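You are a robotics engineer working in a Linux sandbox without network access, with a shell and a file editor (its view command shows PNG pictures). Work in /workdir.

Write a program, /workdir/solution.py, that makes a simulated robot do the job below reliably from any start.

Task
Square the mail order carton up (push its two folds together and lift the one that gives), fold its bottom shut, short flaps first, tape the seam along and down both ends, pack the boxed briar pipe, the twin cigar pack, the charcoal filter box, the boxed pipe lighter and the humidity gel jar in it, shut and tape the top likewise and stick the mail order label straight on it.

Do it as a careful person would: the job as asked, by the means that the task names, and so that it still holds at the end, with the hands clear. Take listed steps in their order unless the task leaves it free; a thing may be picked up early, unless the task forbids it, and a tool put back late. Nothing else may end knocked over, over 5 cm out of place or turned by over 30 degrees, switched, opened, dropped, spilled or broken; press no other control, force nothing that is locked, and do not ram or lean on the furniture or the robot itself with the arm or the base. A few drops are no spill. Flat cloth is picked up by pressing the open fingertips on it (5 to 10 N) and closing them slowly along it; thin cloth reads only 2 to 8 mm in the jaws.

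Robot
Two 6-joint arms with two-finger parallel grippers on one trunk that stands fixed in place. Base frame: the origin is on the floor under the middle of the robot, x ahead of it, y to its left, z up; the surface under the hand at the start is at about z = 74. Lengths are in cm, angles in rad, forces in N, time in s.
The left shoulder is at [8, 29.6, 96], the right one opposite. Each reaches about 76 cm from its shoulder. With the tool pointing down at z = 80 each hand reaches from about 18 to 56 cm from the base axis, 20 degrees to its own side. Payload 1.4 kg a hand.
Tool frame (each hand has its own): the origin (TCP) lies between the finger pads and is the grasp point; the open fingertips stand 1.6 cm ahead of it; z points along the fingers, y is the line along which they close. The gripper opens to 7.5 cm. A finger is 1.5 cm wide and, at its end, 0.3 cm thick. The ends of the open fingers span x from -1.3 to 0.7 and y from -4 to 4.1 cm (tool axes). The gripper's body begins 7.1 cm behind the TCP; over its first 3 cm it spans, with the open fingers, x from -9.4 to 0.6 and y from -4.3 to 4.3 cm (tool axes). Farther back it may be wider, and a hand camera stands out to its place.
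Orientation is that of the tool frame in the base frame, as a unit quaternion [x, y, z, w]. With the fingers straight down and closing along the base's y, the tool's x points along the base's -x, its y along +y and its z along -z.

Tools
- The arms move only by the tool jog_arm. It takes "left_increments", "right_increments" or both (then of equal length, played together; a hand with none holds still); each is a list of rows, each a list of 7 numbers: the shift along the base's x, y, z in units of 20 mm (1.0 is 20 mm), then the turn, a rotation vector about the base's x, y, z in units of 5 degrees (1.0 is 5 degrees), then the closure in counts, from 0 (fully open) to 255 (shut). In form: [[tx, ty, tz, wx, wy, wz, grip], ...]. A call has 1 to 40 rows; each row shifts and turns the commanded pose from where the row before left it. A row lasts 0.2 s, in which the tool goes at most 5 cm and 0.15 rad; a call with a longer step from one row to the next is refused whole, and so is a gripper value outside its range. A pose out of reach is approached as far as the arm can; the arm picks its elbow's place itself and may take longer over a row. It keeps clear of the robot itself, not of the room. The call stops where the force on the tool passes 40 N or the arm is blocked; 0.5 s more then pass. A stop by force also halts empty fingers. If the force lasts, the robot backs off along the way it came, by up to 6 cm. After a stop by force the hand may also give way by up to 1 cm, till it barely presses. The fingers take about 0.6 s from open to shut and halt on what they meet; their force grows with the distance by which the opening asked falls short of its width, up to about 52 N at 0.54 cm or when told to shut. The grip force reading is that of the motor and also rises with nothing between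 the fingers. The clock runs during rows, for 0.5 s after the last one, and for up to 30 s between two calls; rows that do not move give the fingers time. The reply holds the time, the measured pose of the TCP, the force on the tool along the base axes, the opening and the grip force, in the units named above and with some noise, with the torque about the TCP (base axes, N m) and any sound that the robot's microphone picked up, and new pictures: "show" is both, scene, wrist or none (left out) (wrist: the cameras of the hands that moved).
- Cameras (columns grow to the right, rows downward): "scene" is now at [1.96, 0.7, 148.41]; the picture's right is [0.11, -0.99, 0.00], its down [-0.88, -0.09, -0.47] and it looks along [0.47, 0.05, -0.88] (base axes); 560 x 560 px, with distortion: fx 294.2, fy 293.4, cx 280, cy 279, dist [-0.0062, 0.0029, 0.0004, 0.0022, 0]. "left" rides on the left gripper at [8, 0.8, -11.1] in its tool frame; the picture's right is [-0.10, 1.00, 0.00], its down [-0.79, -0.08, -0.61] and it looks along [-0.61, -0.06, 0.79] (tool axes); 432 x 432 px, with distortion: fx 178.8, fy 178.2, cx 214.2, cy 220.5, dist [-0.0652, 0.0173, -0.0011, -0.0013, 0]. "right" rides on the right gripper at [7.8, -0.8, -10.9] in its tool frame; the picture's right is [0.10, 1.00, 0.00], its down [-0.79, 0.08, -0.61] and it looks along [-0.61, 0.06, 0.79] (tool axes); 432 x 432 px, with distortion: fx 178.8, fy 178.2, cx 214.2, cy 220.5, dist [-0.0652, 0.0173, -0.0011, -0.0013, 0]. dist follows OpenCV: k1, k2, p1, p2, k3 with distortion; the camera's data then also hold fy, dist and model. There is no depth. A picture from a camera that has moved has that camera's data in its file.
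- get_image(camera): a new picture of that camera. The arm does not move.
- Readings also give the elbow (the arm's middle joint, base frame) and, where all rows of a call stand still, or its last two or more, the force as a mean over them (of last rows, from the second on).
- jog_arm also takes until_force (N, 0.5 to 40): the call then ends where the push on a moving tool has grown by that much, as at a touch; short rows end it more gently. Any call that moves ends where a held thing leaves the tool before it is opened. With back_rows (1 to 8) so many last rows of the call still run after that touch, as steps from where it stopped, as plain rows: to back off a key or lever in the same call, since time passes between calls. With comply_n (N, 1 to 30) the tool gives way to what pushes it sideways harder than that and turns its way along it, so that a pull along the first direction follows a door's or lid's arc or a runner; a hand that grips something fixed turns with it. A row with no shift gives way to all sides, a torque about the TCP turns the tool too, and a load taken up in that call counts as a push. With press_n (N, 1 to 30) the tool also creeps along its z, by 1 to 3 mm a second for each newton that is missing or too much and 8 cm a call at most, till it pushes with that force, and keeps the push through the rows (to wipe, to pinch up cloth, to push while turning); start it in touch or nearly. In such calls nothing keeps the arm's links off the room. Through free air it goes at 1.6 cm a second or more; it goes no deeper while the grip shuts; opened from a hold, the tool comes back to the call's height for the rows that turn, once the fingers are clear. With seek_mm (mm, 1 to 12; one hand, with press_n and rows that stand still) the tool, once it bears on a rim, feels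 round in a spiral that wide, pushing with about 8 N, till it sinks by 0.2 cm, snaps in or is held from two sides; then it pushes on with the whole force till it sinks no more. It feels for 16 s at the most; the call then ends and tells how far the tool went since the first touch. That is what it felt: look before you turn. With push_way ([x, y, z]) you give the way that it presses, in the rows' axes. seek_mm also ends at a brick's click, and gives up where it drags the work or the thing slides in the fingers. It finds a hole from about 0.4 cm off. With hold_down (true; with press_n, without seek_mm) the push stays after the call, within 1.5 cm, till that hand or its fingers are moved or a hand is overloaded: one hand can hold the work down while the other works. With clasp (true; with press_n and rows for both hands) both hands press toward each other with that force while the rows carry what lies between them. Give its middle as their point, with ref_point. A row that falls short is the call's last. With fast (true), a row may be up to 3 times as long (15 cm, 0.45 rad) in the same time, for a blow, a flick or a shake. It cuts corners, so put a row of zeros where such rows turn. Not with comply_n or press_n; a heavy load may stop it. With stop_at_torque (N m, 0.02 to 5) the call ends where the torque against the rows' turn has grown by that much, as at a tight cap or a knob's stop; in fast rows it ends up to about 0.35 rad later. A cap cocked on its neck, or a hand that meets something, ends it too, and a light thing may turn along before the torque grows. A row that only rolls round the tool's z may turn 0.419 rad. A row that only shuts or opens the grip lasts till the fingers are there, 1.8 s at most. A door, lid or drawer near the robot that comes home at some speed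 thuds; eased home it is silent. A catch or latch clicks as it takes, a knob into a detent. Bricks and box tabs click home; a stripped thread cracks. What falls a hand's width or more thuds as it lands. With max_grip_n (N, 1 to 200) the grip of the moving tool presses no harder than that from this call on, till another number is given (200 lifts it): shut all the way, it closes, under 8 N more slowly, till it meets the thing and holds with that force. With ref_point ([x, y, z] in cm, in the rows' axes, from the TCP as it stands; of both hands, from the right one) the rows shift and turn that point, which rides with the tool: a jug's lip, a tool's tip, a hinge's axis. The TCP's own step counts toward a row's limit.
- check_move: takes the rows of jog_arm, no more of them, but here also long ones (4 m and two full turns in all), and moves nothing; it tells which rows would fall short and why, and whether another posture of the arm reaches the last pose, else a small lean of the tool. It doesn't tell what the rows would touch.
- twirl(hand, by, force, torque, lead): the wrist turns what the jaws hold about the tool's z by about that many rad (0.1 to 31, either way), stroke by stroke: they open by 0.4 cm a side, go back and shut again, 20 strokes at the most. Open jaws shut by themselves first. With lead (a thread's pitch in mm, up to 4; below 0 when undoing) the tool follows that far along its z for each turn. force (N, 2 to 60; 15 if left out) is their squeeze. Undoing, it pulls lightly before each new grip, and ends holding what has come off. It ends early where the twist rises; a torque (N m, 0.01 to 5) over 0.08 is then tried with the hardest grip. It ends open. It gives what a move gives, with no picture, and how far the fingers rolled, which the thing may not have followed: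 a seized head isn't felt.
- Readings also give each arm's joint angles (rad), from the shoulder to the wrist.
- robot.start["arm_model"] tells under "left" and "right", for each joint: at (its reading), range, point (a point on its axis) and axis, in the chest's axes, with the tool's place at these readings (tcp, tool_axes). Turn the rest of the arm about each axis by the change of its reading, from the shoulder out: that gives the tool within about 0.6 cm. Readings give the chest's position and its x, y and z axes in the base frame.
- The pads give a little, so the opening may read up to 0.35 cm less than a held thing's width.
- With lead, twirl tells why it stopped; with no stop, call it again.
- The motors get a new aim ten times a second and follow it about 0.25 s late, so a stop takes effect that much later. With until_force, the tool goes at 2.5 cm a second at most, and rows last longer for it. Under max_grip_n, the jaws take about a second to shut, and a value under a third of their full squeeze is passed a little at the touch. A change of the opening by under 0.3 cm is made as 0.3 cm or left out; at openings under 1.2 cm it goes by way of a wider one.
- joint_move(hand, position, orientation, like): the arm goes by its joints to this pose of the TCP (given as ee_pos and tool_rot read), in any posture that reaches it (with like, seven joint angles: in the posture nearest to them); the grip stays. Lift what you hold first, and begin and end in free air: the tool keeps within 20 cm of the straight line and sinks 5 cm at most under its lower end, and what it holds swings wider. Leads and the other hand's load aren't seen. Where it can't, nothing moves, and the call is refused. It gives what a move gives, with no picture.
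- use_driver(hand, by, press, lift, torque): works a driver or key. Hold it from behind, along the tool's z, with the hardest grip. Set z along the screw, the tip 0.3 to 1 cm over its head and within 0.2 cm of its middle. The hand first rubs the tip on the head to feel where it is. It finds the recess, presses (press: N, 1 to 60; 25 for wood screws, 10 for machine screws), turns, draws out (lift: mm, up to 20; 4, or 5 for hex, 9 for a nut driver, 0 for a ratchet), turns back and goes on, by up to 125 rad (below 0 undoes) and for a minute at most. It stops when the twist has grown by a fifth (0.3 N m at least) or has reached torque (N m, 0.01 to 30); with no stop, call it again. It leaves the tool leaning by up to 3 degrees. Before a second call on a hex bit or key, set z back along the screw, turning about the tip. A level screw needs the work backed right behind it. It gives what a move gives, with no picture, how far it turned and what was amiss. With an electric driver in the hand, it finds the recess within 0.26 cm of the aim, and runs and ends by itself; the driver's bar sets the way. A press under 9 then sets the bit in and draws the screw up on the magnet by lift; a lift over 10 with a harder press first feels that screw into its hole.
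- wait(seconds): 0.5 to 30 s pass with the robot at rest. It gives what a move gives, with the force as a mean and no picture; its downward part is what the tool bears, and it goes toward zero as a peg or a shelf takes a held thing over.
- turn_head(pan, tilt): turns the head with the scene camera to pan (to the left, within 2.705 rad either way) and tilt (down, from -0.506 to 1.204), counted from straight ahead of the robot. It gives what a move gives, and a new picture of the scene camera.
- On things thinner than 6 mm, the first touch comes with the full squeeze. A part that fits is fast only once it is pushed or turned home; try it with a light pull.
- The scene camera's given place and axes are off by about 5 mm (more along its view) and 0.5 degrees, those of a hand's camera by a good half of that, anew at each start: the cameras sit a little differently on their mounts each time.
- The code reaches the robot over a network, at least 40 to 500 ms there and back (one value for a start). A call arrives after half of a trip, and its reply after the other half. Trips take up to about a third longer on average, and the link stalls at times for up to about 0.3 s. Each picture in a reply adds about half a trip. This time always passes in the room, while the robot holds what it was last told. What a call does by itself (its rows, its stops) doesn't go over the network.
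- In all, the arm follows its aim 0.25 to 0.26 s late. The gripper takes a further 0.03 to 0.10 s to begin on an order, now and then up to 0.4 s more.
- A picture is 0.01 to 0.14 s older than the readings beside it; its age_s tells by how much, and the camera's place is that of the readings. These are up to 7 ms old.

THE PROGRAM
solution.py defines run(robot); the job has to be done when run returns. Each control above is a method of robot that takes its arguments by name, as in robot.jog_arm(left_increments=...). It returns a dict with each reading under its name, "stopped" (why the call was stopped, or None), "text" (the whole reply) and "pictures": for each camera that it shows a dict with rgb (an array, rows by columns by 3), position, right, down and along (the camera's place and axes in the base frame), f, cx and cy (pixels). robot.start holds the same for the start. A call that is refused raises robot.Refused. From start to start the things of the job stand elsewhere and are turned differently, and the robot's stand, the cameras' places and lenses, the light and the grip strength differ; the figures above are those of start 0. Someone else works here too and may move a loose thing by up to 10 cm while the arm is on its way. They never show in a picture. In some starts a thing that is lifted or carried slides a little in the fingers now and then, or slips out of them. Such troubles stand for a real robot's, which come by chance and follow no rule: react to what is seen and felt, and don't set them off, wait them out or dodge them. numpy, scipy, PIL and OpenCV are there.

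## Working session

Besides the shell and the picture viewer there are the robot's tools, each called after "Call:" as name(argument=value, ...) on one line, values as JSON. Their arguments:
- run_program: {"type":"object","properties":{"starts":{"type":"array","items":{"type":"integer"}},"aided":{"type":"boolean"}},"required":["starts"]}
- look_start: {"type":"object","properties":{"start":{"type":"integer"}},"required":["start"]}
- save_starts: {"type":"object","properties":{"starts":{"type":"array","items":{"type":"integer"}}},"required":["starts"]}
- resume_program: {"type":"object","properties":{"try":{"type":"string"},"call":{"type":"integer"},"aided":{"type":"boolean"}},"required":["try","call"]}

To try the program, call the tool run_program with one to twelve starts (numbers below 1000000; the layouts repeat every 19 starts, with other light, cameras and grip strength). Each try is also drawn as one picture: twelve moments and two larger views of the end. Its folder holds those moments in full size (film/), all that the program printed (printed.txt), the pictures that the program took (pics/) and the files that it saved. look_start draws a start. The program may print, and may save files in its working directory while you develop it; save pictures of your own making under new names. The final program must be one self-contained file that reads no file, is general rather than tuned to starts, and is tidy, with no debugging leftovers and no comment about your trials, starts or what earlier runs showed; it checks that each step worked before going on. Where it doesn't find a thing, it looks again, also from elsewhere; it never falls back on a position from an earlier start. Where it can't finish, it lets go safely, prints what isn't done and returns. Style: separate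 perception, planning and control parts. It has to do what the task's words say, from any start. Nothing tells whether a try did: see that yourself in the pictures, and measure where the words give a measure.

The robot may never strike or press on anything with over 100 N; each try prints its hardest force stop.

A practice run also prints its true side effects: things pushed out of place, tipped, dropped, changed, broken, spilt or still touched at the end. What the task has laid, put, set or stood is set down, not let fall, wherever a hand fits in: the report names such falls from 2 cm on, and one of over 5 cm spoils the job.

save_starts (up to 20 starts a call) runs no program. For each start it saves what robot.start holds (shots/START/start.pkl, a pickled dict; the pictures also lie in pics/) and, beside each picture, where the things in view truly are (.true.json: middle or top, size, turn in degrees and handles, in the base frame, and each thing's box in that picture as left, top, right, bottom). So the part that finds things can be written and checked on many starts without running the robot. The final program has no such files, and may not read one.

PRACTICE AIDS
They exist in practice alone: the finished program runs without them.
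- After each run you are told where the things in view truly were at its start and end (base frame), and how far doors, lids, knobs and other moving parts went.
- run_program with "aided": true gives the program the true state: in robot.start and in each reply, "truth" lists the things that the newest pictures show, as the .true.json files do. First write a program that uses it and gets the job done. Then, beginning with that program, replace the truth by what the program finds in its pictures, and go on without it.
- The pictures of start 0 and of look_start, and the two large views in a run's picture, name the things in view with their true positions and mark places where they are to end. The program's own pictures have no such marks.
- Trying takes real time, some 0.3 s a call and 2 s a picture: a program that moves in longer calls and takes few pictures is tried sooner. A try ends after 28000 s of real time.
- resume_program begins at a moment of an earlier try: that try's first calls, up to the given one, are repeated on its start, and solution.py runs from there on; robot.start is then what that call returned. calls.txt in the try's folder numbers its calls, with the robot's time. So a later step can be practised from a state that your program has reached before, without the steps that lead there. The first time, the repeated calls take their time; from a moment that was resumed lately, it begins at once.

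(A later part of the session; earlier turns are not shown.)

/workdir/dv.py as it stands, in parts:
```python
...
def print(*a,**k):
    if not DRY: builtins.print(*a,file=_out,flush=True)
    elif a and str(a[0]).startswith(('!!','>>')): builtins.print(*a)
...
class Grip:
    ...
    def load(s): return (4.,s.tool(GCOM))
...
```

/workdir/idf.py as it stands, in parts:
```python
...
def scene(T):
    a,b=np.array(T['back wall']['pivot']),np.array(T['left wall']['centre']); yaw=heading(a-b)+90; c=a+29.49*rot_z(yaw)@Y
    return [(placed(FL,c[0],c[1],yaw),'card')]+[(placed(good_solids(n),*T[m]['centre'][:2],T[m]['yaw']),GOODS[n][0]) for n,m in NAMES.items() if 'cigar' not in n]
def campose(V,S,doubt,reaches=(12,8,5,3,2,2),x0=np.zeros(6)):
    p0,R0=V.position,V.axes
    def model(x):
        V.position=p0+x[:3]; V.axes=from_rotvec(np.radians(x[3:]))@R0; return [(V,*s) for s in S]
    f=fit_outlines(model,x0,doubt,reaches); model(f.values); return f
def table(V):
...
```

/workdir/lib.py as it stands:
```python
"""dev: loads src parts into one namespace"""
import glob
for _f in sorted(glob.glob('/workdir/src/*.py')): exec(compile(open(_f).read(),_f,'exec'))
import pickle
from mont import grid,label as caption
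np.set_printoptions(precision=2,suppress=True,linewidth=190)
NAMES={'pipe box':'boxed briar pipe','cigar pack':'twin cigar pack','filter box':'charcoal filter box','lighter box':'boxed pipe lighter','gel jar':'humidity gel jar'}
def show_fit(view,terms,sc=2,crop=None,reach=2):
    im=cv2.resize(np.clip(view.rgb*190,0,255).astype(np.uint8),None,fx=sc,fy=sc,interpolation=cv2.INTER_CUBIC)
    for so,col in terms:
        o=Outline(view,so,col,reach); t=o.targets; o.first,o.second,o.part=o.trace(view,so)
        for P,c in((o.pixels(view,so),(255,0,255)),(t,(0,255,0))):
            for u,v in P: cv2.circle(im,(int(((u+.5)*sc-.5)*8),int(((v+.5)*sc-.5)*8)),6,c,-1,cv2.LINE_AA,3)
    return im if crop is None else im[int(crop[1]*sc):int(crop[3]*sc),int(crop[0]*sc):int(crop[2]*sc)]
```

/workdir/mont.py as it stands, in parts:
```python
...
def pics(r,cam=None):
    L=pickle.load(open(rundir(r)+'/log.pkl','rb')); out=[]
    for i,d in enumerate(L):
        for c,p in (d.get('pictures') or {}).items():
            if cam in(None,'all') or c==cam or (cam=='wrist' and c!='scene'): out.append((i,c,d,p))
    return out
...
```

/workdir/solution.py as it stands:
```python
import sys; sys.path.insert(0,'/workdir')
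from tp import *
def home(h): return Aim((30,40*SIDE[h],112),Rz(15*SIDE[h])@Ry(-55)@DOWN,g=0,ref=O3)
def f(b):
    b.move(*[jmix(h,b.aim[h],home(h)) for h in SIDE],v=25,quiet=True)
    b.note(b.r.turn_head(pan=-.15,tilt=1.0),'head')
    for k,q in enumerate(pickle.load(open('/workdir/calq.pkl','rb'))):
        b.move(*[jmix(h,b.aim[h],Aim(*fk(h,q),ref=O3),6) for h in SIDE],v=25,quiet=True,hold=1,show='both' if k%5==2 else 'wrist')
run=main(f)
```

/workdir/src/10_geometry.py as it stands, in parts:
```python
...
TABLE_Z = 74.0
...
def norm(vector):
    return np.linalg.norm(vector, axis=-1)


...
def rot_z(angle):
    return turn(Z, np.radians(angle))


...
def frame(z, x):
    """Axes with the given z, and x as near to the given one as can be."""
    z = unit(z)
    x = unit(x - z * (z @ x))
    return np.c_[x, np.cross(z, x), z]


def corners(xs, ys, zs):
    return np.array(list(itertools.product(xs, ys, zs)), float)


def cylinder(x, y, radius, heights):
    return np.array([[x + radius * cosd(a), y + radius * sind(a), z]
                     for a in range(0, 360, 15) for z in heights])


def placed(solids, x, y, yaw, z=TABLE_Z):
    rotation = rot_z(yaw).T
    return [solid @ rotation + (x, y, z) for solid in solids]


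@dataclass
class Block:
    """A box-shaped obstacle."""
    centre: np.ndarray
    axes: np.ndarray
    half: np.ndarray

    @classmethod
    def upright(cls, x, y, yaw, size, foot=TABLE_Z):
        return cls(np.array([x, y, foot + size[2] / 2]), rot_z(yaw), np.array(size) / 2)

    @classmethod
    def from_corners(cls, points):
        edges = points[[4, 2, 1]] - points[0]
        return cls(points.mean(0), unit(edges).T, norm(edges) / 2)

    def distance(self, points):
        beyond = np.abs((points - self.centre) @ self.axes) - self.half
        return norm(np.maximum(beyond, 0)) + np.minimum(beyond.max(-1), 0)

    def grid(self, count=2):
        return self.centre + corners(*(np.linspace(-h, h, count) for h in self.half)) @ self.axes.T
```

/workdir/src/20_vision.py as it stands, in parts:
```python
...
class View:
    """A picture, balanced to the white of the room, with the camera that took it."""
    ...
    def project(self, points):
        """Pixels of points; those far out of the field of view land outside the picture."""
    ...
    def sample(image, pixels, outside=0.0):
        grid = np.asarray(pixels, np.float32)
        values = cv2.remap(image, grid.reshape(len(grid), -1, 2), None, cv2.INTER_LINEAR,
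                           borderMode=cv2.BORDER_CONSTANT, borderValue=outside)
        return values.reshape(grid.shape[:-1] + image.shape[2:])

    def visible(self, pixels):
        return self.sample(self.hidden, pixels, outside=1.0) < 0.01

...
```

```bash
cd /workdir && for r in 017 018 024 026 027 028 045 046 049 053 054; do echo "--- $r"; tail -n +3 runs/${r}_start9/solution.py; done
```

```text
--- 017
def f(b):
    T=b.T['carton']; c=np.array(T['centre']); c[2]=74; F=Rz(T['yaw']+90); u=F@-Y; v=F@X
    RL=F@Rx(-45)@DOWN; RR=F@Rx(35)@DOWN
    L=Aim(c-14*u+10*Z,RL,g=255); R=Aim(c+31*u+10*Z,RR,g=255)
    b.move(L,R); L=L.by(-9*Z); R=R.by(-9*Z); b.move(L,R,v=10)
    L=L.by(-1*Z).but(F=-3*Z); R=R.by(-1*Z).but(F=-3*Z); b.move(L,R,v=3,tag='table')
    zl,zr=b.tip('left')[2]-74,b.tip('right')[2]-74
    L=Aim(c-12.5*u+zl*Z,RL,-2*Z); R=Aim(c+29.5*u+zr*Z,RR,-1*Z)
    b.move(L,R,v=3,tag='folds'); b.angles()
    P=16
    b.move(L.but(F=P*u-2*Z),R.but(F=-P*u),v=5,tag='push',show='scene'); b.angles()
    for h in (3,6,9):
        d=unit(42*u+h*Z); s=42-np.sqrt(42**2-h*h)
        b.move(L.by(s*u).but(F=P*d-(2+P*d[2])*Z*0-4*Z),R.by(h*Z).but(F=-P*d),v=3,tag=f'lift{h}',hold=5); b.angles()
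    b.pic('scene')
run=main(f)
--- 018
def f(b):
    c=np.array([37,3.4,74]); F=Rz(-8); u=F@-Y; v=F@X
    L,R=b.aim['left'],b.aim['right']; d=unit(42*u+3*Z)
    for P in (19,22,25,28):
        b.move(L.but(F=P*d-4*Z),R.but(F=-P*d+1.5*Z),v=5,tag=f'P{P}',hold=5); b.angles()
        if b.T['left wall']['now']>5: break
    b.pic('scene'); b.wait(2); b.angles(); b.show('left'); b.show('right'); b.pic('left'); b.pic('right')
run=main(f,(17,6))
--- 024
def f(b):
    W=np.array([44.4,-6,92.7]); yaw=-3; F=Rz(yaw); u=F@-Y; v=F@X
    a=pinch(W+5*u+8.5*Z,3,yaw,g=0,skew=-30)
    b.move(right=[a.by(5*Z+5*u),a],v=10,tag='in'); 
    b.move(right=a.but(g=255),hold=7,tag='shut',show='scene'); b.angles()
    H=W-8.5*v-12.5*u
    def fork(p,F=O3,beta=50): return Aim(p,clasp('left',O3,85,yaw=yaw,beta=beta).R@Rz(180),F,0,ref=(-.5,0,1.6))
    def arc(al,r): return H+r*(sind(al)*u+cosd(al)*Z)
    b.move([fork(H-18*u+4*v+6*Z),fork(H-13*u+4*v+5*Z)],tag='pre',show='scene'); b.angles()
    b.move([fork(H-6*u+2*v+5*Z,1*u),fork(H-.5*u+5*Z,3*u)],v=5,tag='sq',show='scene'); b.angles()
    for al in(15,30,60,90):
        b.move(fork(arc(al,6),3*(cosd(al)*u-sind(al)*Z),beta=50+al/9),v=4,tag=f'f{al}',show='scene'); b.angles()
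    b.move(fork(arc(60,9),beta=60),v=4,tag='ease',show='scene'); b.angles()
    b.move(fork(arc(10,12)),v=6,tag='off',show='scene'); b.angles()
    b.wait(5); b.pic('scene'); b.angles()
run=main(f,(23,23))
--- 026
def f(b):
    yaw=-4; F=Rz(yaw); u=F@-Y; v=F@X
    H=np.array([36.5,6.8,92.7])+1.5*v; h='left'
    def arc(al,r): return H+r*(sind(al)*u+cosd(al)*Z)
    def nor(al): return cosd(al)*u-sind(al)*Z
    a=b.aim['right']
    def go(al,P,r=7,tag=''):
        b.move(fork(h,arc(al,r),P*nor(al),yaw=yaw,psi=80),a.but(F=-max(0,P*cosd(al)-1)*u),v=4,tag=tag or f'f{al:.0f}',show='scene',quiet=True); b.show(h,f'{al:.0f}'); b.angles()
    b.move([fork(h,arc(-15,12),yaw=yaw,psi=78),fork(h,arc(-20,7.5),yaw=yaw,psi=80)],tag='pre')
    al=0
    for k in range(9):
        act=b.T['left bottom flap']['now']
        al=min(act+16,92) if not DRY else min(k*12,92)
        go(al,5)
        if al>=92: break
    go(30,0,11,'off'); b.wait(5); b.pic('scene'); b.angles()
    go(45,0,7); go(70,3); go(90,4); go(110,4,6.5); go(70,0,8); go(30,0,11,'off'); b.wait(5); b.pic('scene'); b.angles()
run=main(f,(24,35))
--- 027
def f(b):
    C=np.array([36.15,-5.35,92.7]); yaw=-4; F=Rz(yaw); u=F@-Y; v=F@X
    n={h:SIDE[h]*u for h in SIDE}; H={h:C-12.6*n[h] for h in SIDE}
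    def arc(h,al,r): return H[h]+r*(sind(al)*n[h]+cosd(al)*Z)
    def nor(h,al): return cosd(al)*n[h]-sind(al)*Z
    def A(h,al,P,r=6.5): return fork(h,arc(h,al,r),P*nor(h,al),yaw=yaw,psi=80,tilt=np.interp(al,[80,135],[40,18]))
    def look(): b.pic('scene'); b.angles()
    a=b.aim['right']
    b.move([A('left',55,0,7),A('left',90,3),A('left',115,4),A('left',140,5)],v=5,tag='over',show='scene'); b.angles()
    b.move([A('left',110,1),A('left',80,0),A('left',50,0,8)],v=15,tag='off',show='scene'); b.angles(); b.wait(3); look()
    b.move([A('left',90,3),A('left',110,5)],v=6,tag='hold',quiet=True)
    b.move(right=a.but(g=140,F=O3),hold=3,tag='open',max_grip_n=200,quiet=True)
    b.move(right=[a.by(5*Z-2*X),A('right',-20,0,13),A('right',-20,0,7.5)],tag='pre',show='scene'); b.angles()
    for al in(15,30,50,70):
        b.move(A('left',110,6).but(F=-7*Z+max(0,5*cosd(al)-2)*u),A('right',al,5,7.2),v=4,tag=f'f{al}',show='scene'); b.angles()
    b.move(*[[A(h,110,4),A(h,140,5)] for h in SIDE],v=5,tag='over',show='scene'); b.angles(); b.wait(30)
    b.move(*[[A(h,110,1),A(h,80,0),A(h,45,0,9)] for h in SIDE],v=15,tag='off',show='scene'); b.angles(); b.wait(3); look(); b.wait(20); look()
run=main(f,(26,56))
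--- 028
def f(b):
    C=np.array([36.7,5.15,92.7]); yaw=-6; u=Rz(yaw)@-Y; v=Rz(yaw)@X
    def look(): b.pic('scene'); b.angles()
    a=nip('left',C+8.6*v-8.5*u+8.5*Z,2,yaw,g=60,skew=-45)
    b.move([b.aim['left'].by(7*Z),a.by(4*Z-4*u).but(R=Ry(-12)@a.R),a],b.aim['right'].by(6*Z+3*u),v=12,tag='in')
    b.move(a.but(g=255),hold=4,tag='shut',show='scene'); b.angles()
    # carry to the middle
    C=np.array([38,-1,92.7]); yaw=0; u=-Y; v=X
    a=nip('left',C+8.6*v-8.5*u+8.5*Z,2,yaw,skew=-45)
    b.move([b.aim['left'].by(Z),a.by(Z),a],b.aim['right'].by(6*u),v=8,tag='carry',show='scene'); b.angles()
    Cn,yw,u,v=box(b)
    if not DRY: C=Cn; yaw=yw
    else: u=-Y; v=X
    H=C+12.6*u
    def arc(H,n,al,r): return H+r*(sind(al)*n+cosd(al)*Z)
    def nor(n,al): return cosd(al)*n-sind(al)*Z
    def A(al,P,r=6.8): return fork('right',arc(H,-u,al,r),P*nor(-u,al),yaw=yaw,psi=80,tilt=np.interp(al,[80,135],[40,18]))
    def anc(n,al,P): return a.but(F=-n*P*cosd(al)*(al<90))
    b.move(right=[A(-20,0,12),A(-20,0,7.5)],tag='pre')
    for al in(20,50,90,115,140):
        b.move(anc(-u,al,4),A(al,4),v=5,tag=f's{al}',show='scene',quiet=True); b.show('right'); b.angles()
    b.move(right=[A(110,1),A(80,0),A(30,0,11)],tag='off',show='scene'); b.angles()
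    H=C-8.6*v+6*u+.3*Z
    def N(al,P,r=6.8): return Aim(arc(H,v,al,r),Rz(yaw+20)@Ry(-25)@DOWN,P*nor(v,al),255,ref=(-.5,0,1.6))
    b.move(right=[N(-10,0,13),N(-22,0,7.5)],tag='pre')
    for al in(20,45,70,90,110):
        b.move(anc(v,al,6),N(al,6),v=5,tag=f'n{al}',show='scene',quiet=True); b.show('right'); b.angles()
    b.move(right=[N(70,0),N(30,0,8)],tag='off',show='scene'); b.angles()
run=main(f,(27,74))
--- 045
def f(b):
    B=Bx((38,-12,92.7),10)
    a=nip('left',B.P(-8.5,8.6,8.5),2,B.yaw,skew=-45)
    b.move(right=jmix('right',b.aim['right'],Aim((36,-40,98),Rz(50)@Ry(-45)@DOWN,ref=O3)),tag='aside')
    b.move([b.aim['left'].by(Z),a.by(Z),a],v=8,tag='carry',show='scene'); b.angles()
    b.move(a.but(g=120),hold=3,quiet=True)
    b.move([a.by(B.D(-6,0,4)),B.near(0,60,out=7,skew=-70).by(3*Z)],tag='over',show='scene'); b.angles()
    B=seen(b,B); K=B.obs(left=70,right=70)
    N=lambda *a,**k:B.near(*a,skew=-70,**k)
    b.move([N(0,out=5),N(0)],v=8,tag='in'); b.move(N(0,255),hold=4,tag='shut',show='scene'); b.angles()
    Br=lambda ut,z,F=0:B.bridge('right',ut,4.4,z,F,slew=-10)
    b.move(right=[*jmix('right',b.aim['right'],Br(8,12)),Br(-7.4,9),Br(-7.4,4)],tag='bridge',show='both',obs=K); b.angles()
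    b.move(right=Br(-7.4,1.5,6),v=5,tag='press',show='scene'); b.angles()
    b.move(right=Br(-7.4,0,9),v=5,tag='press',show='both'); b.angles()
    for al in(20,40,55):
        b.move(N(al,D=5),v=5,tag=f'n{al}',show='scene'); b.angles()
    b.move(right=[Br(-7.4,4),Br(-6,12)],v=8,tag='off',show='scene'); b.angles()
    b.move(N(72,D=5),v=5,tag='n72',show='scene'); b.angles()
    W=lambda *a,**k:ramp(B,*a,**k)
    b.move(right=[*jmix('right',b.aim['right'],W(0,5,0,35,3,d=2).by(4*Z)),W(0,5,0,35,3,d=2)],tag='ramp',show='scene'); b.angles()
    for al,F,t,s in((10,8,35,3),(30,10,35,3),(50,10,30,2.5),(70,9,30,1.5),(90,9,30,1.5)):
        b.move(right=W(al,5,F,t,s),v=5,tag=f'f{al}',show='scene'); b.angles()
run=main(f,(28,84))
--- 046
def f(b):
    B=Bx((38.2,-11.8,92.7),8)
    N=lambda *a,**k:B.near(*a,skew=-70,**k)
    W=lambda *a,**k:ramp(B,*a,**k)
    b.move(right=[W(60,5,2,30,1.5),W(40,5,0,30,1.5,d=2)],v=8,tag='off',show='scene'); b.angles()
    b.move(right=jmix('right',b.aim['right'],Aim((36,-40,98),Rz(30)@Ry(-45)@DOWN,ref=O3)),tag='aside',quiet=True)
    way=[N(42),N(42).by(1.2*Z)]; B=Bx((42,-9,92.7),52)
    b.move(way+[N(42).by(1.2*Z),N(42)],v=8,tag='turn',show='scene'); b.angles()
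    b.move(N(40,150),hold=3,quiet=True); b.move([N(40,out=5),N(40,out=5).by(8*Z)],tag='out',show='scene'); b.angles()
    B=seen(b,B); K=B.obs(left=85,right=85,near=38,far=48)
    S=lambda z,F=0,v=0:ski(B,-6.5,v,z,F,lean=-20)
    b.move([*jmix('left',b.aim['left'],S(11,v=-.5)),S(8,v=-.5)],tag='ski',show='scene',obs=K); b.angles()
    for z,F in((5,6),(3,13),(1,20),(.3,24)):
        b.move(S(z,F,-.5*z/6),v=5,tag='press',show='scene'); b.angles()
    fetch(b,np.array([32,-47.]),2,np.array([31,-49.]),28)
    T=Tp(b,B.C+.2*Z,B.yaw); T.off=O3
    b.move(right=jmix('right',b.aim['right'],T.A(20,-2,90),6),tag='ready',show='both')
    if not DRY: T.go(T.A(17,-5,90),'near')
run=main(f,(45,104))
--- 049
def f(b):
    B=Bx((42.7,-9.0,92.7),52)
    b.move([ski2(B,-6.5,-3,.3,22,tilt=32)],v=5,tag='press',show='scene'); b.angles()
    B=seen(b,B); T=Tp(b,B.C+.2*Z,B.yaw); T.off=B.D(0,0,.3); A,go=T.A,T.go
    if DRY: go=lambda W,tag,v=4:b.move(right=W,tag=tag)
    go([A(13.9,-6.5,90),A(13.7,-6.5,90,7),A(13.7,-3,90,7,-1),A(13.7,-1.5,90,6,-1),A(13.9,-1,90,1,-1),A(13.9,2,90),A(11.5,2,90),A(11.3,1.2,90,0,8),A(3,1.2,80,1,9)],'top')
    b.move([ski2(B,-6.5,-3,.5),ski2(B,-6.5,-2,3),back(B,-3,6,3),back(B,-2,6,.3),back(B,-2,6,.2,20)],tag='back')
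    T.off=B.D(0,1,.3)
    go([A(-2,1.2,70,1,9),A(-8,1.2,50,1,9),A(-11.5,1.2,40,.7,9)],'top')
    go([A(-11.8,1.2,38,0,1),A(-14.6,1,38,0,0),A(-14.6,-2.5,38,0,0)],'edge')
    go(A(-13.7,-3,38,-6,1),'wall')
    go(A(-13.7,-6.5,38,-7,1),'down')
    go(A(-13.7,-6.5,50,-6,0),'tilt')
    go(A(-13.7,-6.5,65,-5,0),'tilt')
    go([A(-13.7,-6.5,55),A(-17,-5,50),A(-17,5,50)],'off',8)
    Fl=T.G; c2=np.array([31,-49.])
    b.move(right=[A(-8,8,60),*jmix('right',A(-8,8,60),Fl.lying(c2,28,up=14),6)],tag='park',quiet=True)
    b.move(right=Fl.lying(c2,28),v=8,quiet=True); b.load['right']=None
    b.move(right=Fl.lying(c2,28),quiet=True); b.move(right=Fl.lying(c2,28,0),hold=3,quiet=True)
    b.move([back(B,-2,6,.3),back(B,-6,9,6)],Fl.lying(c2,28,up=12),tag='up',quiet=True,show='scene')
    c=np.array([43,-9,87.6]); H=lambda psi,P=0,gap=0,z=87.6,g=None,be=25:hug((*c[:2],z),psi,P,gap,-15,be,g)
    l,r=H(90,0,7,g=0)
    b.move(jmix('left',b.aim['left'],l),jmix('right',b.aim['right'],r),tag='hug',show='both')
    b.move(*pairs([H(90),H(90,6)]),v=6,tag='align',show='scene'); b.angles()
    b.move(*pairs([H(90),H(90,0,3,g=110),H(20,0,3,be=20),H(20,be=20),H(20,8,be=20)]),v=8,w=45,tag='hug',show='scene'); b.angles()
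    b.move(*pairs([H(20,8,z=90,be=20),H(40,8,z=94),H(65,8,z=94.5),H(90,8,z=92.5),H(110,8,z=88.5,be=20),H(110,8,z=86.5,be=20)]),v=8,tag='roll',show='scene'); b.angles()
    b.move(*pairs([H(110,z=86.5,be=20),H(110,0,3,z=86.5,be=20),H(65,0,3),H(20,0,3,be=20),H(20,be=20),H(20,8,be=20)]),v=8,w=45,tag='hug',show='scene'); b.angles()
    b.move(*pairs([H(20,8,z=90,be=20),H(40,8,z=91),H(65,8,z=90),H(90,8,z=87),H(110,8,z=81.5,be=20),H(110,8,z=79.2,be=20)]),v=8,tag='roll',show='scene'); b.angles()
    b.move(*pairs([H(110,z=79.2,be=20),H(110,0,3,z=80,be=20),H(90,0,6,z=90)]),tag='off',show='scene'); b.angles()
run=main(f,(46,127))
--- 053
def f(b):
    B=Bx((42.5,-9.1,92.7),52); K=B.obs(near=90,far=90,left=90,right=90)
    b.move(jmix('left',b.aim['left'],Aim((36,28,95),Ry(-30)@DOWN)),quiet=True); d=Rz(-8)@X; p=np.array([48.9,-35.1,82])-3.5*d
    b.move(right=jmix('right',b.aim['right'],flat(p-4*d+2*Z,-8,30,130),6),tag='before')
    b.move(right=[flat(p,-8,30),flat(p,-8,30,255)],v=5,hold=4,tag='shut',show='both'); lab(b)
    for x,z in((.7,2),(1.8,4),(3,6),(4,8),(5,11)):
        b.move(right=flat(p+x*d+z*Z,-8,35),v=4,tag='peel',show='both'); lab(b); print(b.T['label feeder']['centre'],b.rep['right_force'])
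    b.move(right=[flat(p+2*d+20*Z,-8,25),flat(B.P(-3.5,4.2,9),-38,25)],tag='over',show='both'); lab(b)
    b.move(right=flat(B.P(-3,4.2,4),-38,33),v=4,tag='down',show='both'); lab(b)
    b.move(right=flat(B.P(-3.5,4.2,1.8),-38,33),v=4,tag='down',show='both'); lab(b)
    b.move(right=flat(B.P(-3.5,4.2,2.2),-38,33,200),hold=4,tag='open',show='both'); lab(b)
    b.move(right=flat(B.P(-8,4.2,4),-38,33),v=4,tag='out',show='both'); lab(b)
    W=lambda u,z,F=0:flat(B.P(u,4.2,z),-38,55,255,F=-F*Z,skew=15)
    b.move(right=[W(-8,6),W(4,6),W(4,.2),W(4,.2,7)],tag='press',show='both'); lab(b)
    b.move(right=[W(-5,.2,7),W(-5,.2),W(-9,6)],v=5,tag='wipe',show='both'); lab(b); B=seen(b,B)
    def tw(B,z,gap=0): return [Aim(B.P(0,8.7+gap,z),Rz(-15)@Ry(-25)@Rx(-45)@DOWN,g=255),Aim(B.P(-10,-8.7-gap,z),Rz(20)@Ry(-20)@Rx(35)@DOWN,g=255)]
    l,r=tw(B,3,3)
    b.move(right=jmix('right',b.aim['right'],r),quiet=True); b.move(jmix('left',b.aim['left'],l),quiet=True)
    b.move(*pairs([tw(B,-2,3),tw(B,-2)]),v=8,quiet=True)
    B=Bx((38,-9,92.7),22)
    b.move(*tw(B,-2),v=6,tag='turn',show='scene',quiet=True); b.angles()
    B=seen(b,B)
    H=lambda *a,**k:tongs(B,*a,hy=(B.yaw,B.yaw),lean=(5,35),**k)
    b.move(*pairs([tw(B,-2,2),tw(B,4,2),H(-5,97,0,3),H(-5,84.8,0,3),H(-5,84.8),H(-5,84.8,11)]),v=12,quiet=True)
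    way=[H(-2,90,11)]; B=Bx((38,-12,92.7),8)
    b.move(*pairs(way+[H(0,93,11),H(0,88.5,11)]),v=6,tag='hang',show='scene',quiet=True); b.angles(); lab(b)
    b.move(*pairs([H(0,88.5),H(0,88.5,0,2),H(0,82.7,0,2),H(0,82.7),H(0,82.7,9)]),v=8,tag='clasp',show='scene'); b.angles()
    for W in([(1,85.5),(2,88)],[(3,86),(2,84)],[(0,82)]):
        b.move(*pairs([H(*x,9) for x in W]),v=5,tag='roll',show='scene',quiet=True); b.angles()
    b.move(*pairs([H(0,82),H(0,82,0,3),H(0,95,0,6)]),tag='off',show='scene',quiet=True); b.angles()
run=main(f,(49,144))
--- 054
def f(b):
    B=Bx((42.5,-9.1,92.7),52); K=B.obs(near=90,far=90,left=90,right=90)
    def tw(B,z,gap=0): return [Aim(B.P(0,8.7+gap,z),Rz(-15)@Ry(-25)@Rx(-45)@DOWN,g=255),Aim(B.P(-10,-8.7-gap,z),Rz(20)@Ry(-20)@Rx(35)@DOWN,g=255)]
    l,r=tw(B,3,3)
    b.move(right=jmix('right',b.aim['right'],r),quiet=True); b.move(jmix('left',b.aim['left'],l),quiet=True)
    b.move(*pairs([tw(B,-2,3),tw(B,-2)]),v=8,quiet=True)
    B=Bx((38,-9,92.7),22)
    b.move(*tw(B,-2),v=6,tag='turn',show='scene',quiet=True); b.angles()
    B=seen(b,B)
    H=lambda *a,**k:tongs(B,*a,hy=(B.yaw,B.yaw),lean=(5,35),**k)
    b.move(*pairs([tw(B,-2,2),tw(B,4,2),H(-5,97,0,3),H(-5,84.8,0,3),H(-5,84.8),H(-5,84.8,11)]),v=12,quiet=True)
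    way=[H(-2,90,11)]; B=Bx((38,-12,92.7),8)
    b.move(*pairs(way+[H(0,93,11),H(0,88.5,11)]),v=6,tag='hang',show='scene',quiet=True); b.angles(); lab(b)
    b.move(*pairs([H(0,88.5),H(0,88.5,0,2),H(0,82.7,0,2),H(0,82.7),H(0,82.7,9)]),v=8,tag='clasp',show='scene'); b.angles()
    for W in([(1,85.5),(2,88)],[(3,86),(2,84)],[(0,82)]):
        b.move(*pairs([H(*x,9) for x in W]),v=5,tag='roll',show='scene',quiet=True); b.angles()
    b.move(*pairs([H(0,82),H(0,82,0,3),H(0,95,0,6)]),tag='off',show='scene',quiet=True); b.angles()
run=main(f,(49,144))
```

View /workdir/start0/pics/000_scene.png

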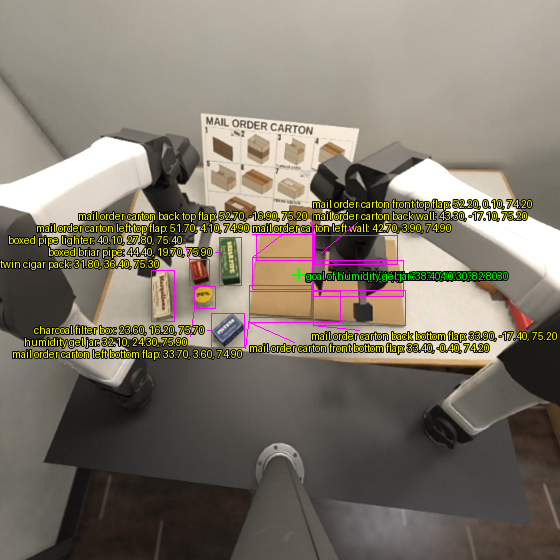

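```bash
cd /workdir && cat > t2.py <<'E'
from idf import *
ims=[]
for k,d in D.items():
    V=View(d['pic']); xs,ys=np.meshgrid(np.arange(95,-5,-.4),np.arange(60,-90,-.4),indexing='ij'); P=np.stack([xs,ys,0*xs+74],-1)
    im=np.clip(V.sample(V.rgb,V.project(P))*200,0,255).astype(np.uint8)
    for x,y in((6,30),(6,-30),(40,-12)): cv2.circle(im,(int((60-y)/.4),int((95-x)/.4)),3,(255,0,255),-1)
    ims.append(caption(im,str(k)))
grid(ims,4)
E
python t2.py; python - <<'E'
import pickle
D=pickle.load(open('/workdir/scenes.pkl','rb'))
for k,v in D[0]['T'].items(): print(k,{a:b for a,b in v.items() if a not in('name',)})
E
```

```text
(1250, 1500, 3)
carton {'centre': [42.8, -0.1, 74.2], 'size': [25.0, 10.1, 0.4], 'yaw': -88.0, 'tilt': 0, 'foot_top_z': [74.0, 74.3]}
boxed briar pipe {'centre': [44.4, 19.7, 75.9], 'size': [14.0, 4.8, 3.8], 'yaw': -165.0, 'tilt': 0, 'foot_top_z': [74.0, 77.8]}
inside {'top': [38.4, -0.3, 82.8], 'size': [23.8, 15.8], 'yaw': -88.0}
twin cigar pack {'centre': [31.8, 36.4, 75.3], 'size': [14.0, 4.4, 2.6], 'yaw': -160.0, 'tilt': 0, 'foot_top_z': [74.0, 76.6]}
charcoal filter box {'centre': [23.6, 16.2, 75.7], 'size': [7.0, 4.5, 3.5], 'yaw': -39.0, 'tilt': 0, 'foot_top_z': [74.0, 77.5]}
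boxed pipe lighter {'centre': [40.1, 27.8, 75.4], 'size': [6.5, 4.2, 2.8], 'yaw': -156.0, 'tilt': 0, 'foot_top_z': [74.0, 76.8]}
humidity gel jar {'centre': [32.1, 24.3, 75.9], 'size': [4.9, 4.9, 3.9], 'yaw': -75.0, 'tilt': 0, 'foot_top_z': [74.0, 77.9]}
label {'centre': [65.2, -36.1, 81.5], 'size': [7.6, 11.4, 0.0], 'yaw': -83.0, 'tilt': 0, 'foot_top_z': [81.4, 81.6]}
back bottom flap {'centre': [33.9, -17.4, 75.2], 'handles': [[30.5, -21.5, 75.2]], 'moves': 'turns', 'axis': [0.03, -1.0, 0.0], 'pivot': [38.2, -17.3, 75.2], 'now': 0.0, 'shut_open': [90.0, 0.0]}
front bottom flap {'centre': [33.4, -0.4, 74.2], 'handles': [[29.8, 3.6, 74.2]], 'moves': 'turns', 'axis': [-0.03, 1.0, 0.0], 'pivot': [37.8, -0.3, 74.2], 'now': 0.0, 'shut_open': [90.0, 0.0]}
left bottom flap {'centre': [33.7, 3.6, 74.9], 'handles': [[30.3, 0.8, 75.0]], 'moves': 'turns', 'axis': [0.03, -1.0, 0.03], 'pivot': [38.0, 3.7, 74.9], 'now': 0.0, 'shut_open': [90.0, 0.0]}
left wall {'centre': [42.7, 3.9, 74.9], 'moves': 'turns', 'axis': [-1.0, -0.03, 0.0], 'pivot': [42.9, -4.6, 75.0], 'now': 2.0, 'shut_open': [90.0, 0.0]}
back wall {'centre': [43.3, -17.1, 75.2], 'moves': 'turns', 'axis': [-1.0, -0.03, 0.0], 'pivot': [43.6, -29.6, 75.0], 'now': 178.0, 'shut_open': [90.0, 0.0]}
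left top flap {'centre': [51.7, 4.1, 74.9], 'handles': [[55.2, 4.2, 74.9]], 'moves': 'turns', 'axis': [-0.03, 1.0, -0.03], 'pivot': [47.4, 4.0, 74.9], 'now': 0.0, 'shut_open': [90.0, 0.0]}
back top flap {'centre': [52.7, -16.9, 75.2], 'handles': [[56.1, -16.8, 75.2]], 'moves': 'turns', 'axis': [-0.03, 1.0, 0.0], 'pivot': [48.3, -17.0, 75.2], 'now': 0.0, 'shut_open': [90.0, 0.0]}
front top flap {'centre': [52.2, 0.1, 74.2], 'handles': [[55.7, 0.2, 74.2]], 'moves': 'turns', 'axis': [0.03, -1.0, 0.0], 'pivot': [47.9, 0.0, 74.2], 'now': 0.0, 'shut_open': [90.0, 0.0]}
red tape gun {'centre': [44.3, -56.9, 76.9], 'size': [30.7, 12.5, 5.8], 'yaw': 4.0, 'tilt': 0, 'foot_top_z': [74.0, 79.8], 'handles': [[35.1, -59.4, 76.9]]}
```

View /workdir/v/a.png

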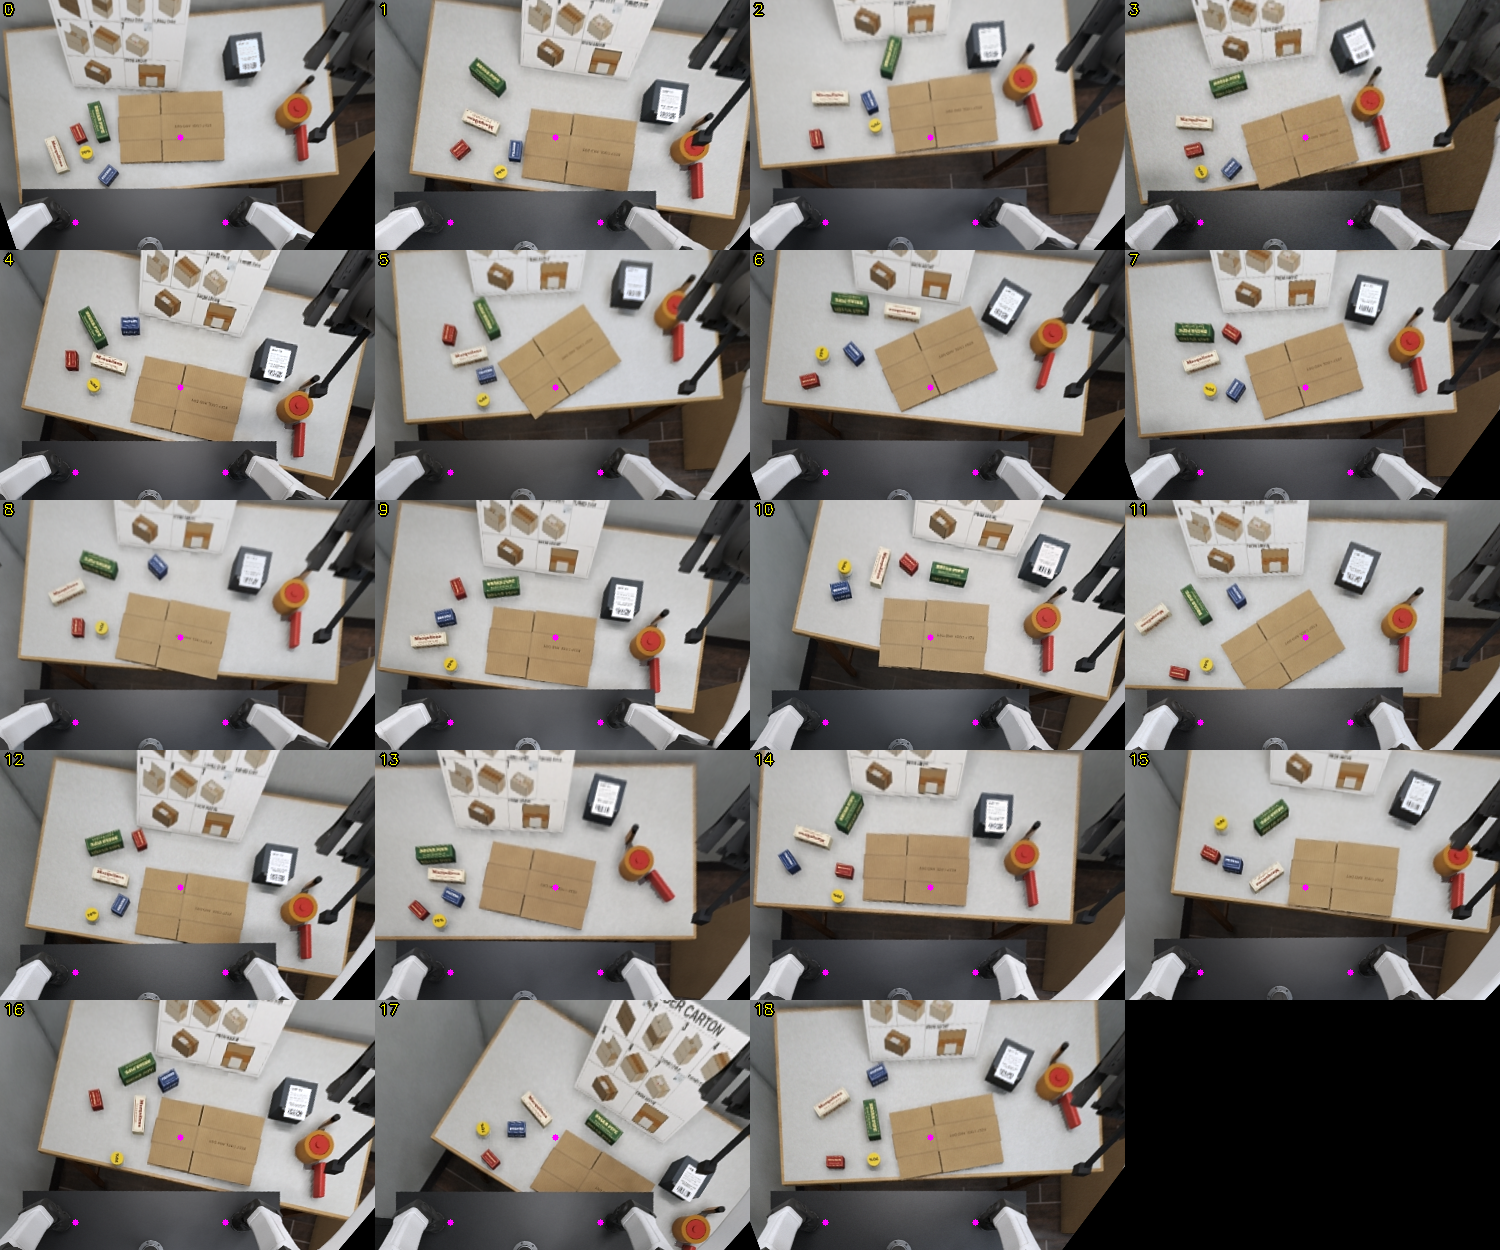

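```bash
cd /workdir && cat > t2.py <<'E'
from idf import *
ims=[]
for k in (0,1,3,4,5,6,9,13,16,17):
    d=D[k]; V=View(d['pic']); campose(V,scene(d['T']),[.5,.5,.7,.5,.5,.5]); l=d['T']['label']; c=l['centre']
    lab=placed([corners((-5.7,5.7),(-3.8,3.8),(7.5,))],c[0],c[1],l['yaw']+90); fd=placed([corners((-3.3,8.5),(-6,6),(0,7.5))],c[0],c[1],l['yaw']+90)
    u,v=V.project(np.array(c)).astype(int); cr=(u-36,v-30,u+36,v+42)
    ims+=[show_fit(V,[],4,cr),show_fit(V,[(lab,'white'),(fd,'dark')],4,cr)]
import mont
P=mont.pics(53,'right'); ims+=[cv2.resize(p[3]['rgb'],(288,288)) for p in P[:1]+P[5:9]]
grid(ims,5)
E
python t2.py
```

```text
(1440, 1440, 3)
```

View /workdir/v/a.png

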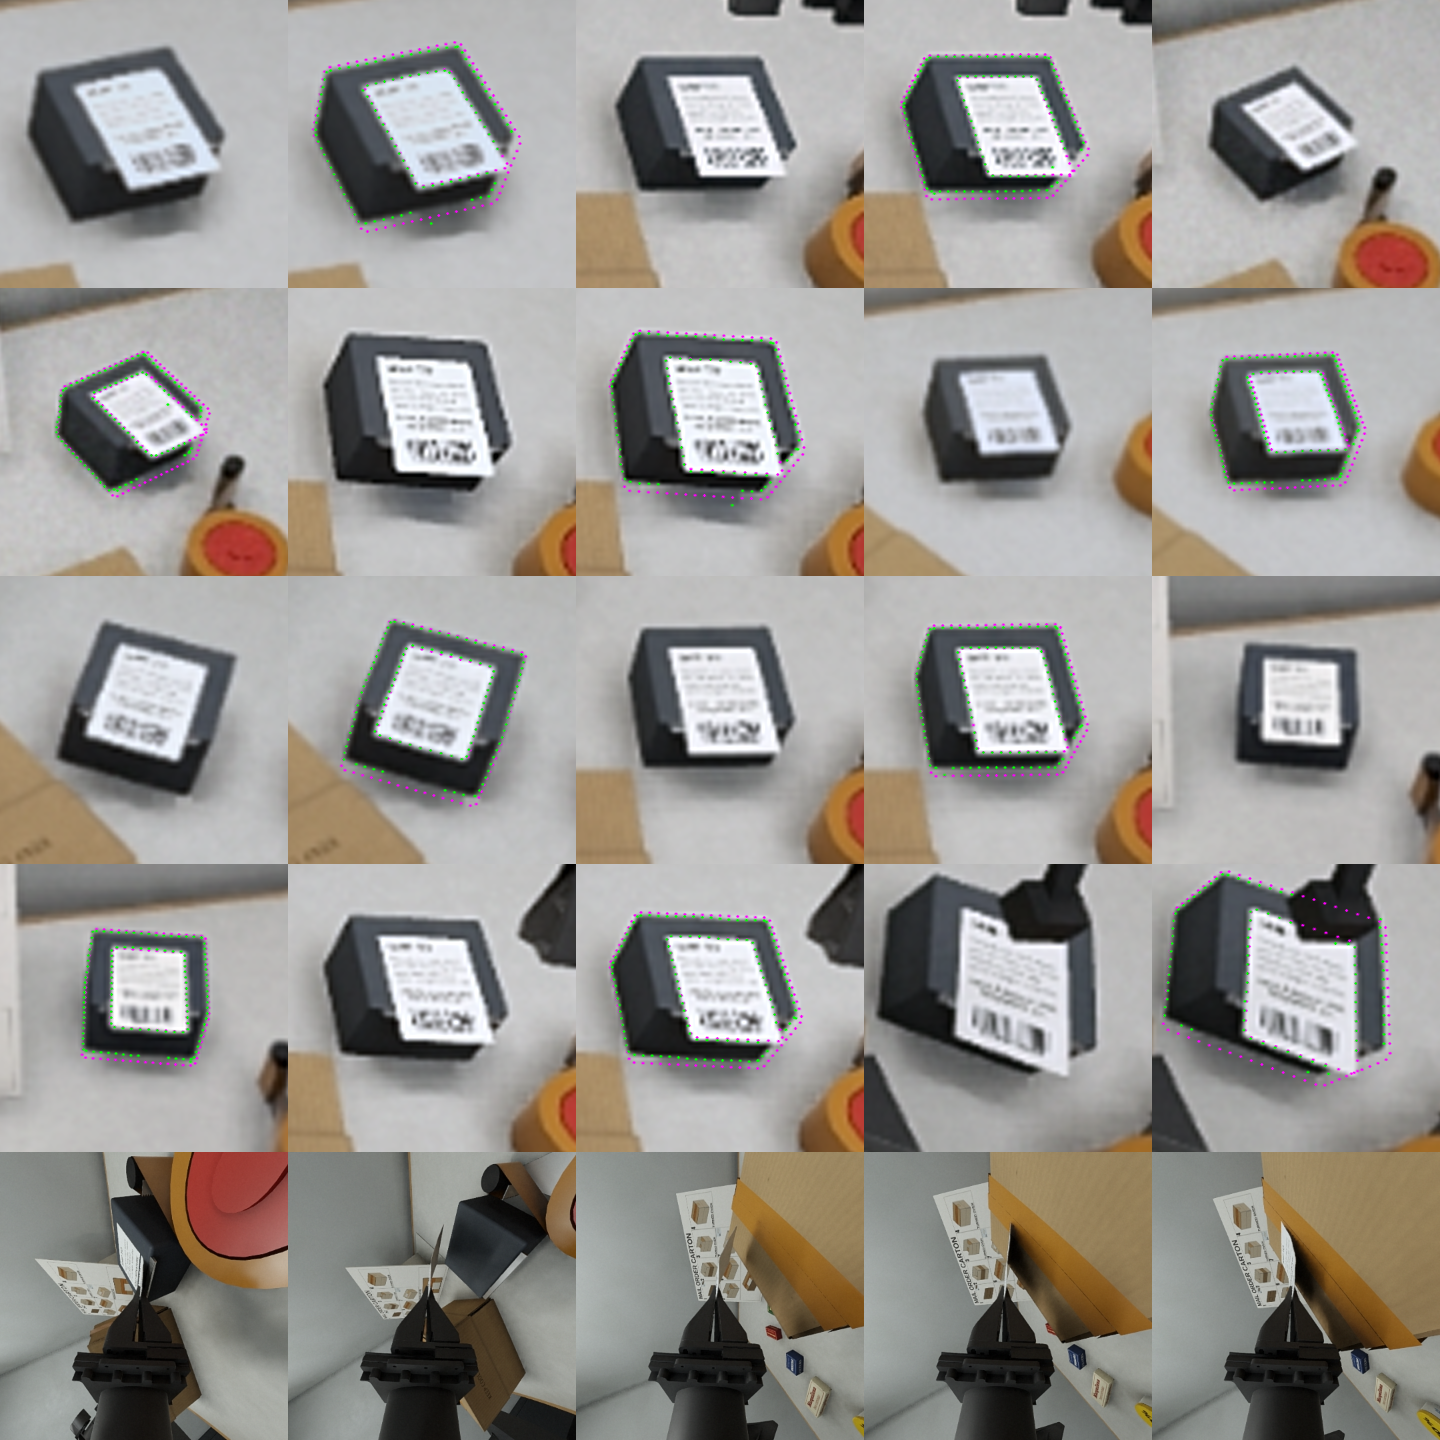

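```bash
cd /workdir && python - <<'E'
s=open('src/10_geometry.py').read()
old=s[s.index('def placed('):s.index('@dataclass\nclass Block')]
new='''@dataclass
class Place:
    """A place and heading on the table."""
    x: float
    y: float
    yaw: float

    def __iter__(self):
        return iter((self.x, self.y, self.yaw))

    def at(self, ahead=0.0, left=0.0, up=0.0):
        return rot_z(self.yaw) @ (ahead, left, up) + (self.x, self.y, TABLE_Z)

    def local(self, points):
        return (points - self.at()) @ rot_z(self.yaw)

    def put(self, solids):
        rotation, origin = rot_z(self.yaw).T, self.at()
        return [solid @ rotation + origin for solid in solids]


'''
s=s.replace(old,new)
old=s[s.index('    @classmethod\n    def upright'):s.index('    @classmethod\n    def from_corners')]
s=s.replace(old,'')
open('src/10_geometry.py','w').write(s)
s=open('src/20_vision.py').read()
s=s.replace('''    def visible(self, pixels):''','''    def silhouette(self, solids, border=0):
        image = np.zeros_like(self.hidden)
        for solid in solids:
            cv2.fillConvexPoly(image, cv2.convexHull(np.int32(8 * self.project(solid))), 1, shift=3)
        return cv2.dilate(image, np.ones((2 * border + 1,) * 2))

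    def hide_balls(self, centres, radii):
        """Marks what lies behind balls as hidden."""
        rays = centres - self.position
        front = (rays @ self.axes[:, 2] > 1) & (norm(rays) > 1.3 * radii)
        ring = cylinder(0, 0, 1, (0,))[::2]
        discs = [self.position + ray + radius * ring @ frame(ray, self.axes[:, 0]).T
                 for ray, radius in zip(rays[front], radii[front])]
        self.hidden = np.maximum(self.hidden, self.silhouette(discs, 2))

    def visible(self, pixels):''')
open('src/20_vision.py','w').write(s)
open('lib.py','a').write('''
def placed(solids,x,y,yaw): return Place(x,y,yaw).put(solids)
''')
E
cat > t2.py <<'E'
from idf import *
ims=[]
for k in (0,2,3,17):
    d=D[k]; V=View(d['pic']); campose(V,scene(d['T']),[.5,.5,.7,.5,.5,.5]); l=d['T'].get('leaflet'); print(k,l)
    ims.append(show_fit(V,[],1.4))
grid(ims,2)
print([(k,d['T']['leaflet']['centre'],d['T']['leaflet']['yaw']) for k,d in D.items() if 'leaflet' in d['T']])
E
python t2.py; ls shots; python - <<'E'
import pickle
L=pickle.load(open('/workdir/runs/056_start10/log.pkl','rb'))
print(len(L),[ (d['tag'],list(d.get('pictures',{}))) for d in L[:8]]); print({k:v for k,v in L[2].items() if k not in('pictures','truth','state','cmd','text')}); print({k:v for k,v in L[2]['pictures']['scene'].items() if k!='rgb'})
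L=pickle.load(open('/workdir/runs/055_start1/log.pkl','rb'))
print(len(L),[ (d['tag'],list(d.get('pictures',{}))) for d in L[:8]])
E
```

```text
0 None
2 None
3 None
17 {'name': 'carton leaflet', 'centre': [57.0, -42.1, 87.3], 'size': [42.0, 19.3, 26.5], 'yaw': -122.0, 'tilt': 0, 'foot_top_z': [74.0, 100.5]}
(1568, 1568, 3)
[(10, [84.4, -27.4, 87.3], -101.0), (11, [73.3, 9.4, 87.3], -90.0), (12, [71.8, -17.9, 87.3], -100.0), (13, [72.3, 6.6, 87.3], -92.0), (16, [77.8, -23.9, 87.3], -102.0), (17, [57.0, -42.1, 87.3], -122.0)]
0
1
10
11
12
13
14
15
16
17
18
2
3
4
5
6
7
8
9
22 [('start', ['scene', 'right', 'left']), ('', []), ('head', ['scene']), ('', ['right', 'left']), ('', ['right', 'left']), ('', ['scene', 'right', 'left']), ('', ['right', 'left']), ('', ['right', 'left'])]
{'stopped': None, 'clock': 4.2, 'left_ee_pos': [29.9, 40.09, 112.05], 'left_tool_rot': [-0.112, 0.881, 0.062, 0.455], 'left_force': [0.0, 1.3, 1.2], 'left_moment': [0.0, 0.03, -0.03], 'left_grip_width': 7.51, 'left_grip_force': 0.0, 'left_joint angles': [-0.497, -0.607, 0.0, 1.925, 0.885, 1.381, -0.147], 'left_elbow': [-5.51, 23.8, 117.7], 'right_ee_pos': [29.87, -39.95, 112.12], 'right_tool_rot': [0.119, 0.88, -0.059, 0.456], 'right_force': [0.0, 0.4, 1.9], 'right_moment': [0.04, 0.02, -0.04], 'right_grip_width': 7.51, 'right_grip_force': 0.0, 'right_joint angles': [-0.494, -0.613, 0.0, 1.925, 0.885, 1.382, -0.129], 'right_elbow': [-5.6, -23.79, 117.61], 'chest position': [-0.0, 0.01, 95.99], 'chest axes': [[1.0, 0.0, 0.0], [0.0, 1.0, 0.0], [0.0, 0.0, 1.0]], 'head pan, tilt': [-0.15, 0.998], 'tag': 'head'}
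{'position': array([  2.5,  -1.1, 149. ]), 'right': array([-0.1, -1. ,  0. ]), 'down': array([-0.8,  0.1, -0.5]), 'along': array([ 0.5, -0.1, -0.8]), 'f': 248.6, 'cx': 280.0, 'cy': 279.0, 'fy': 248.0, 'dist': array([-0.,  0.,  0.,  0.,  0.]), 'model': 'radial', 'age_s': 0.025}
7 [('start', ['scene', 'right', 'left']), ('', ['right', 'left']), ('head', ['scene']), ('', ['right']), ('', ['scene', 'right', 'left']), ('', []), ('', ['left'])]
```

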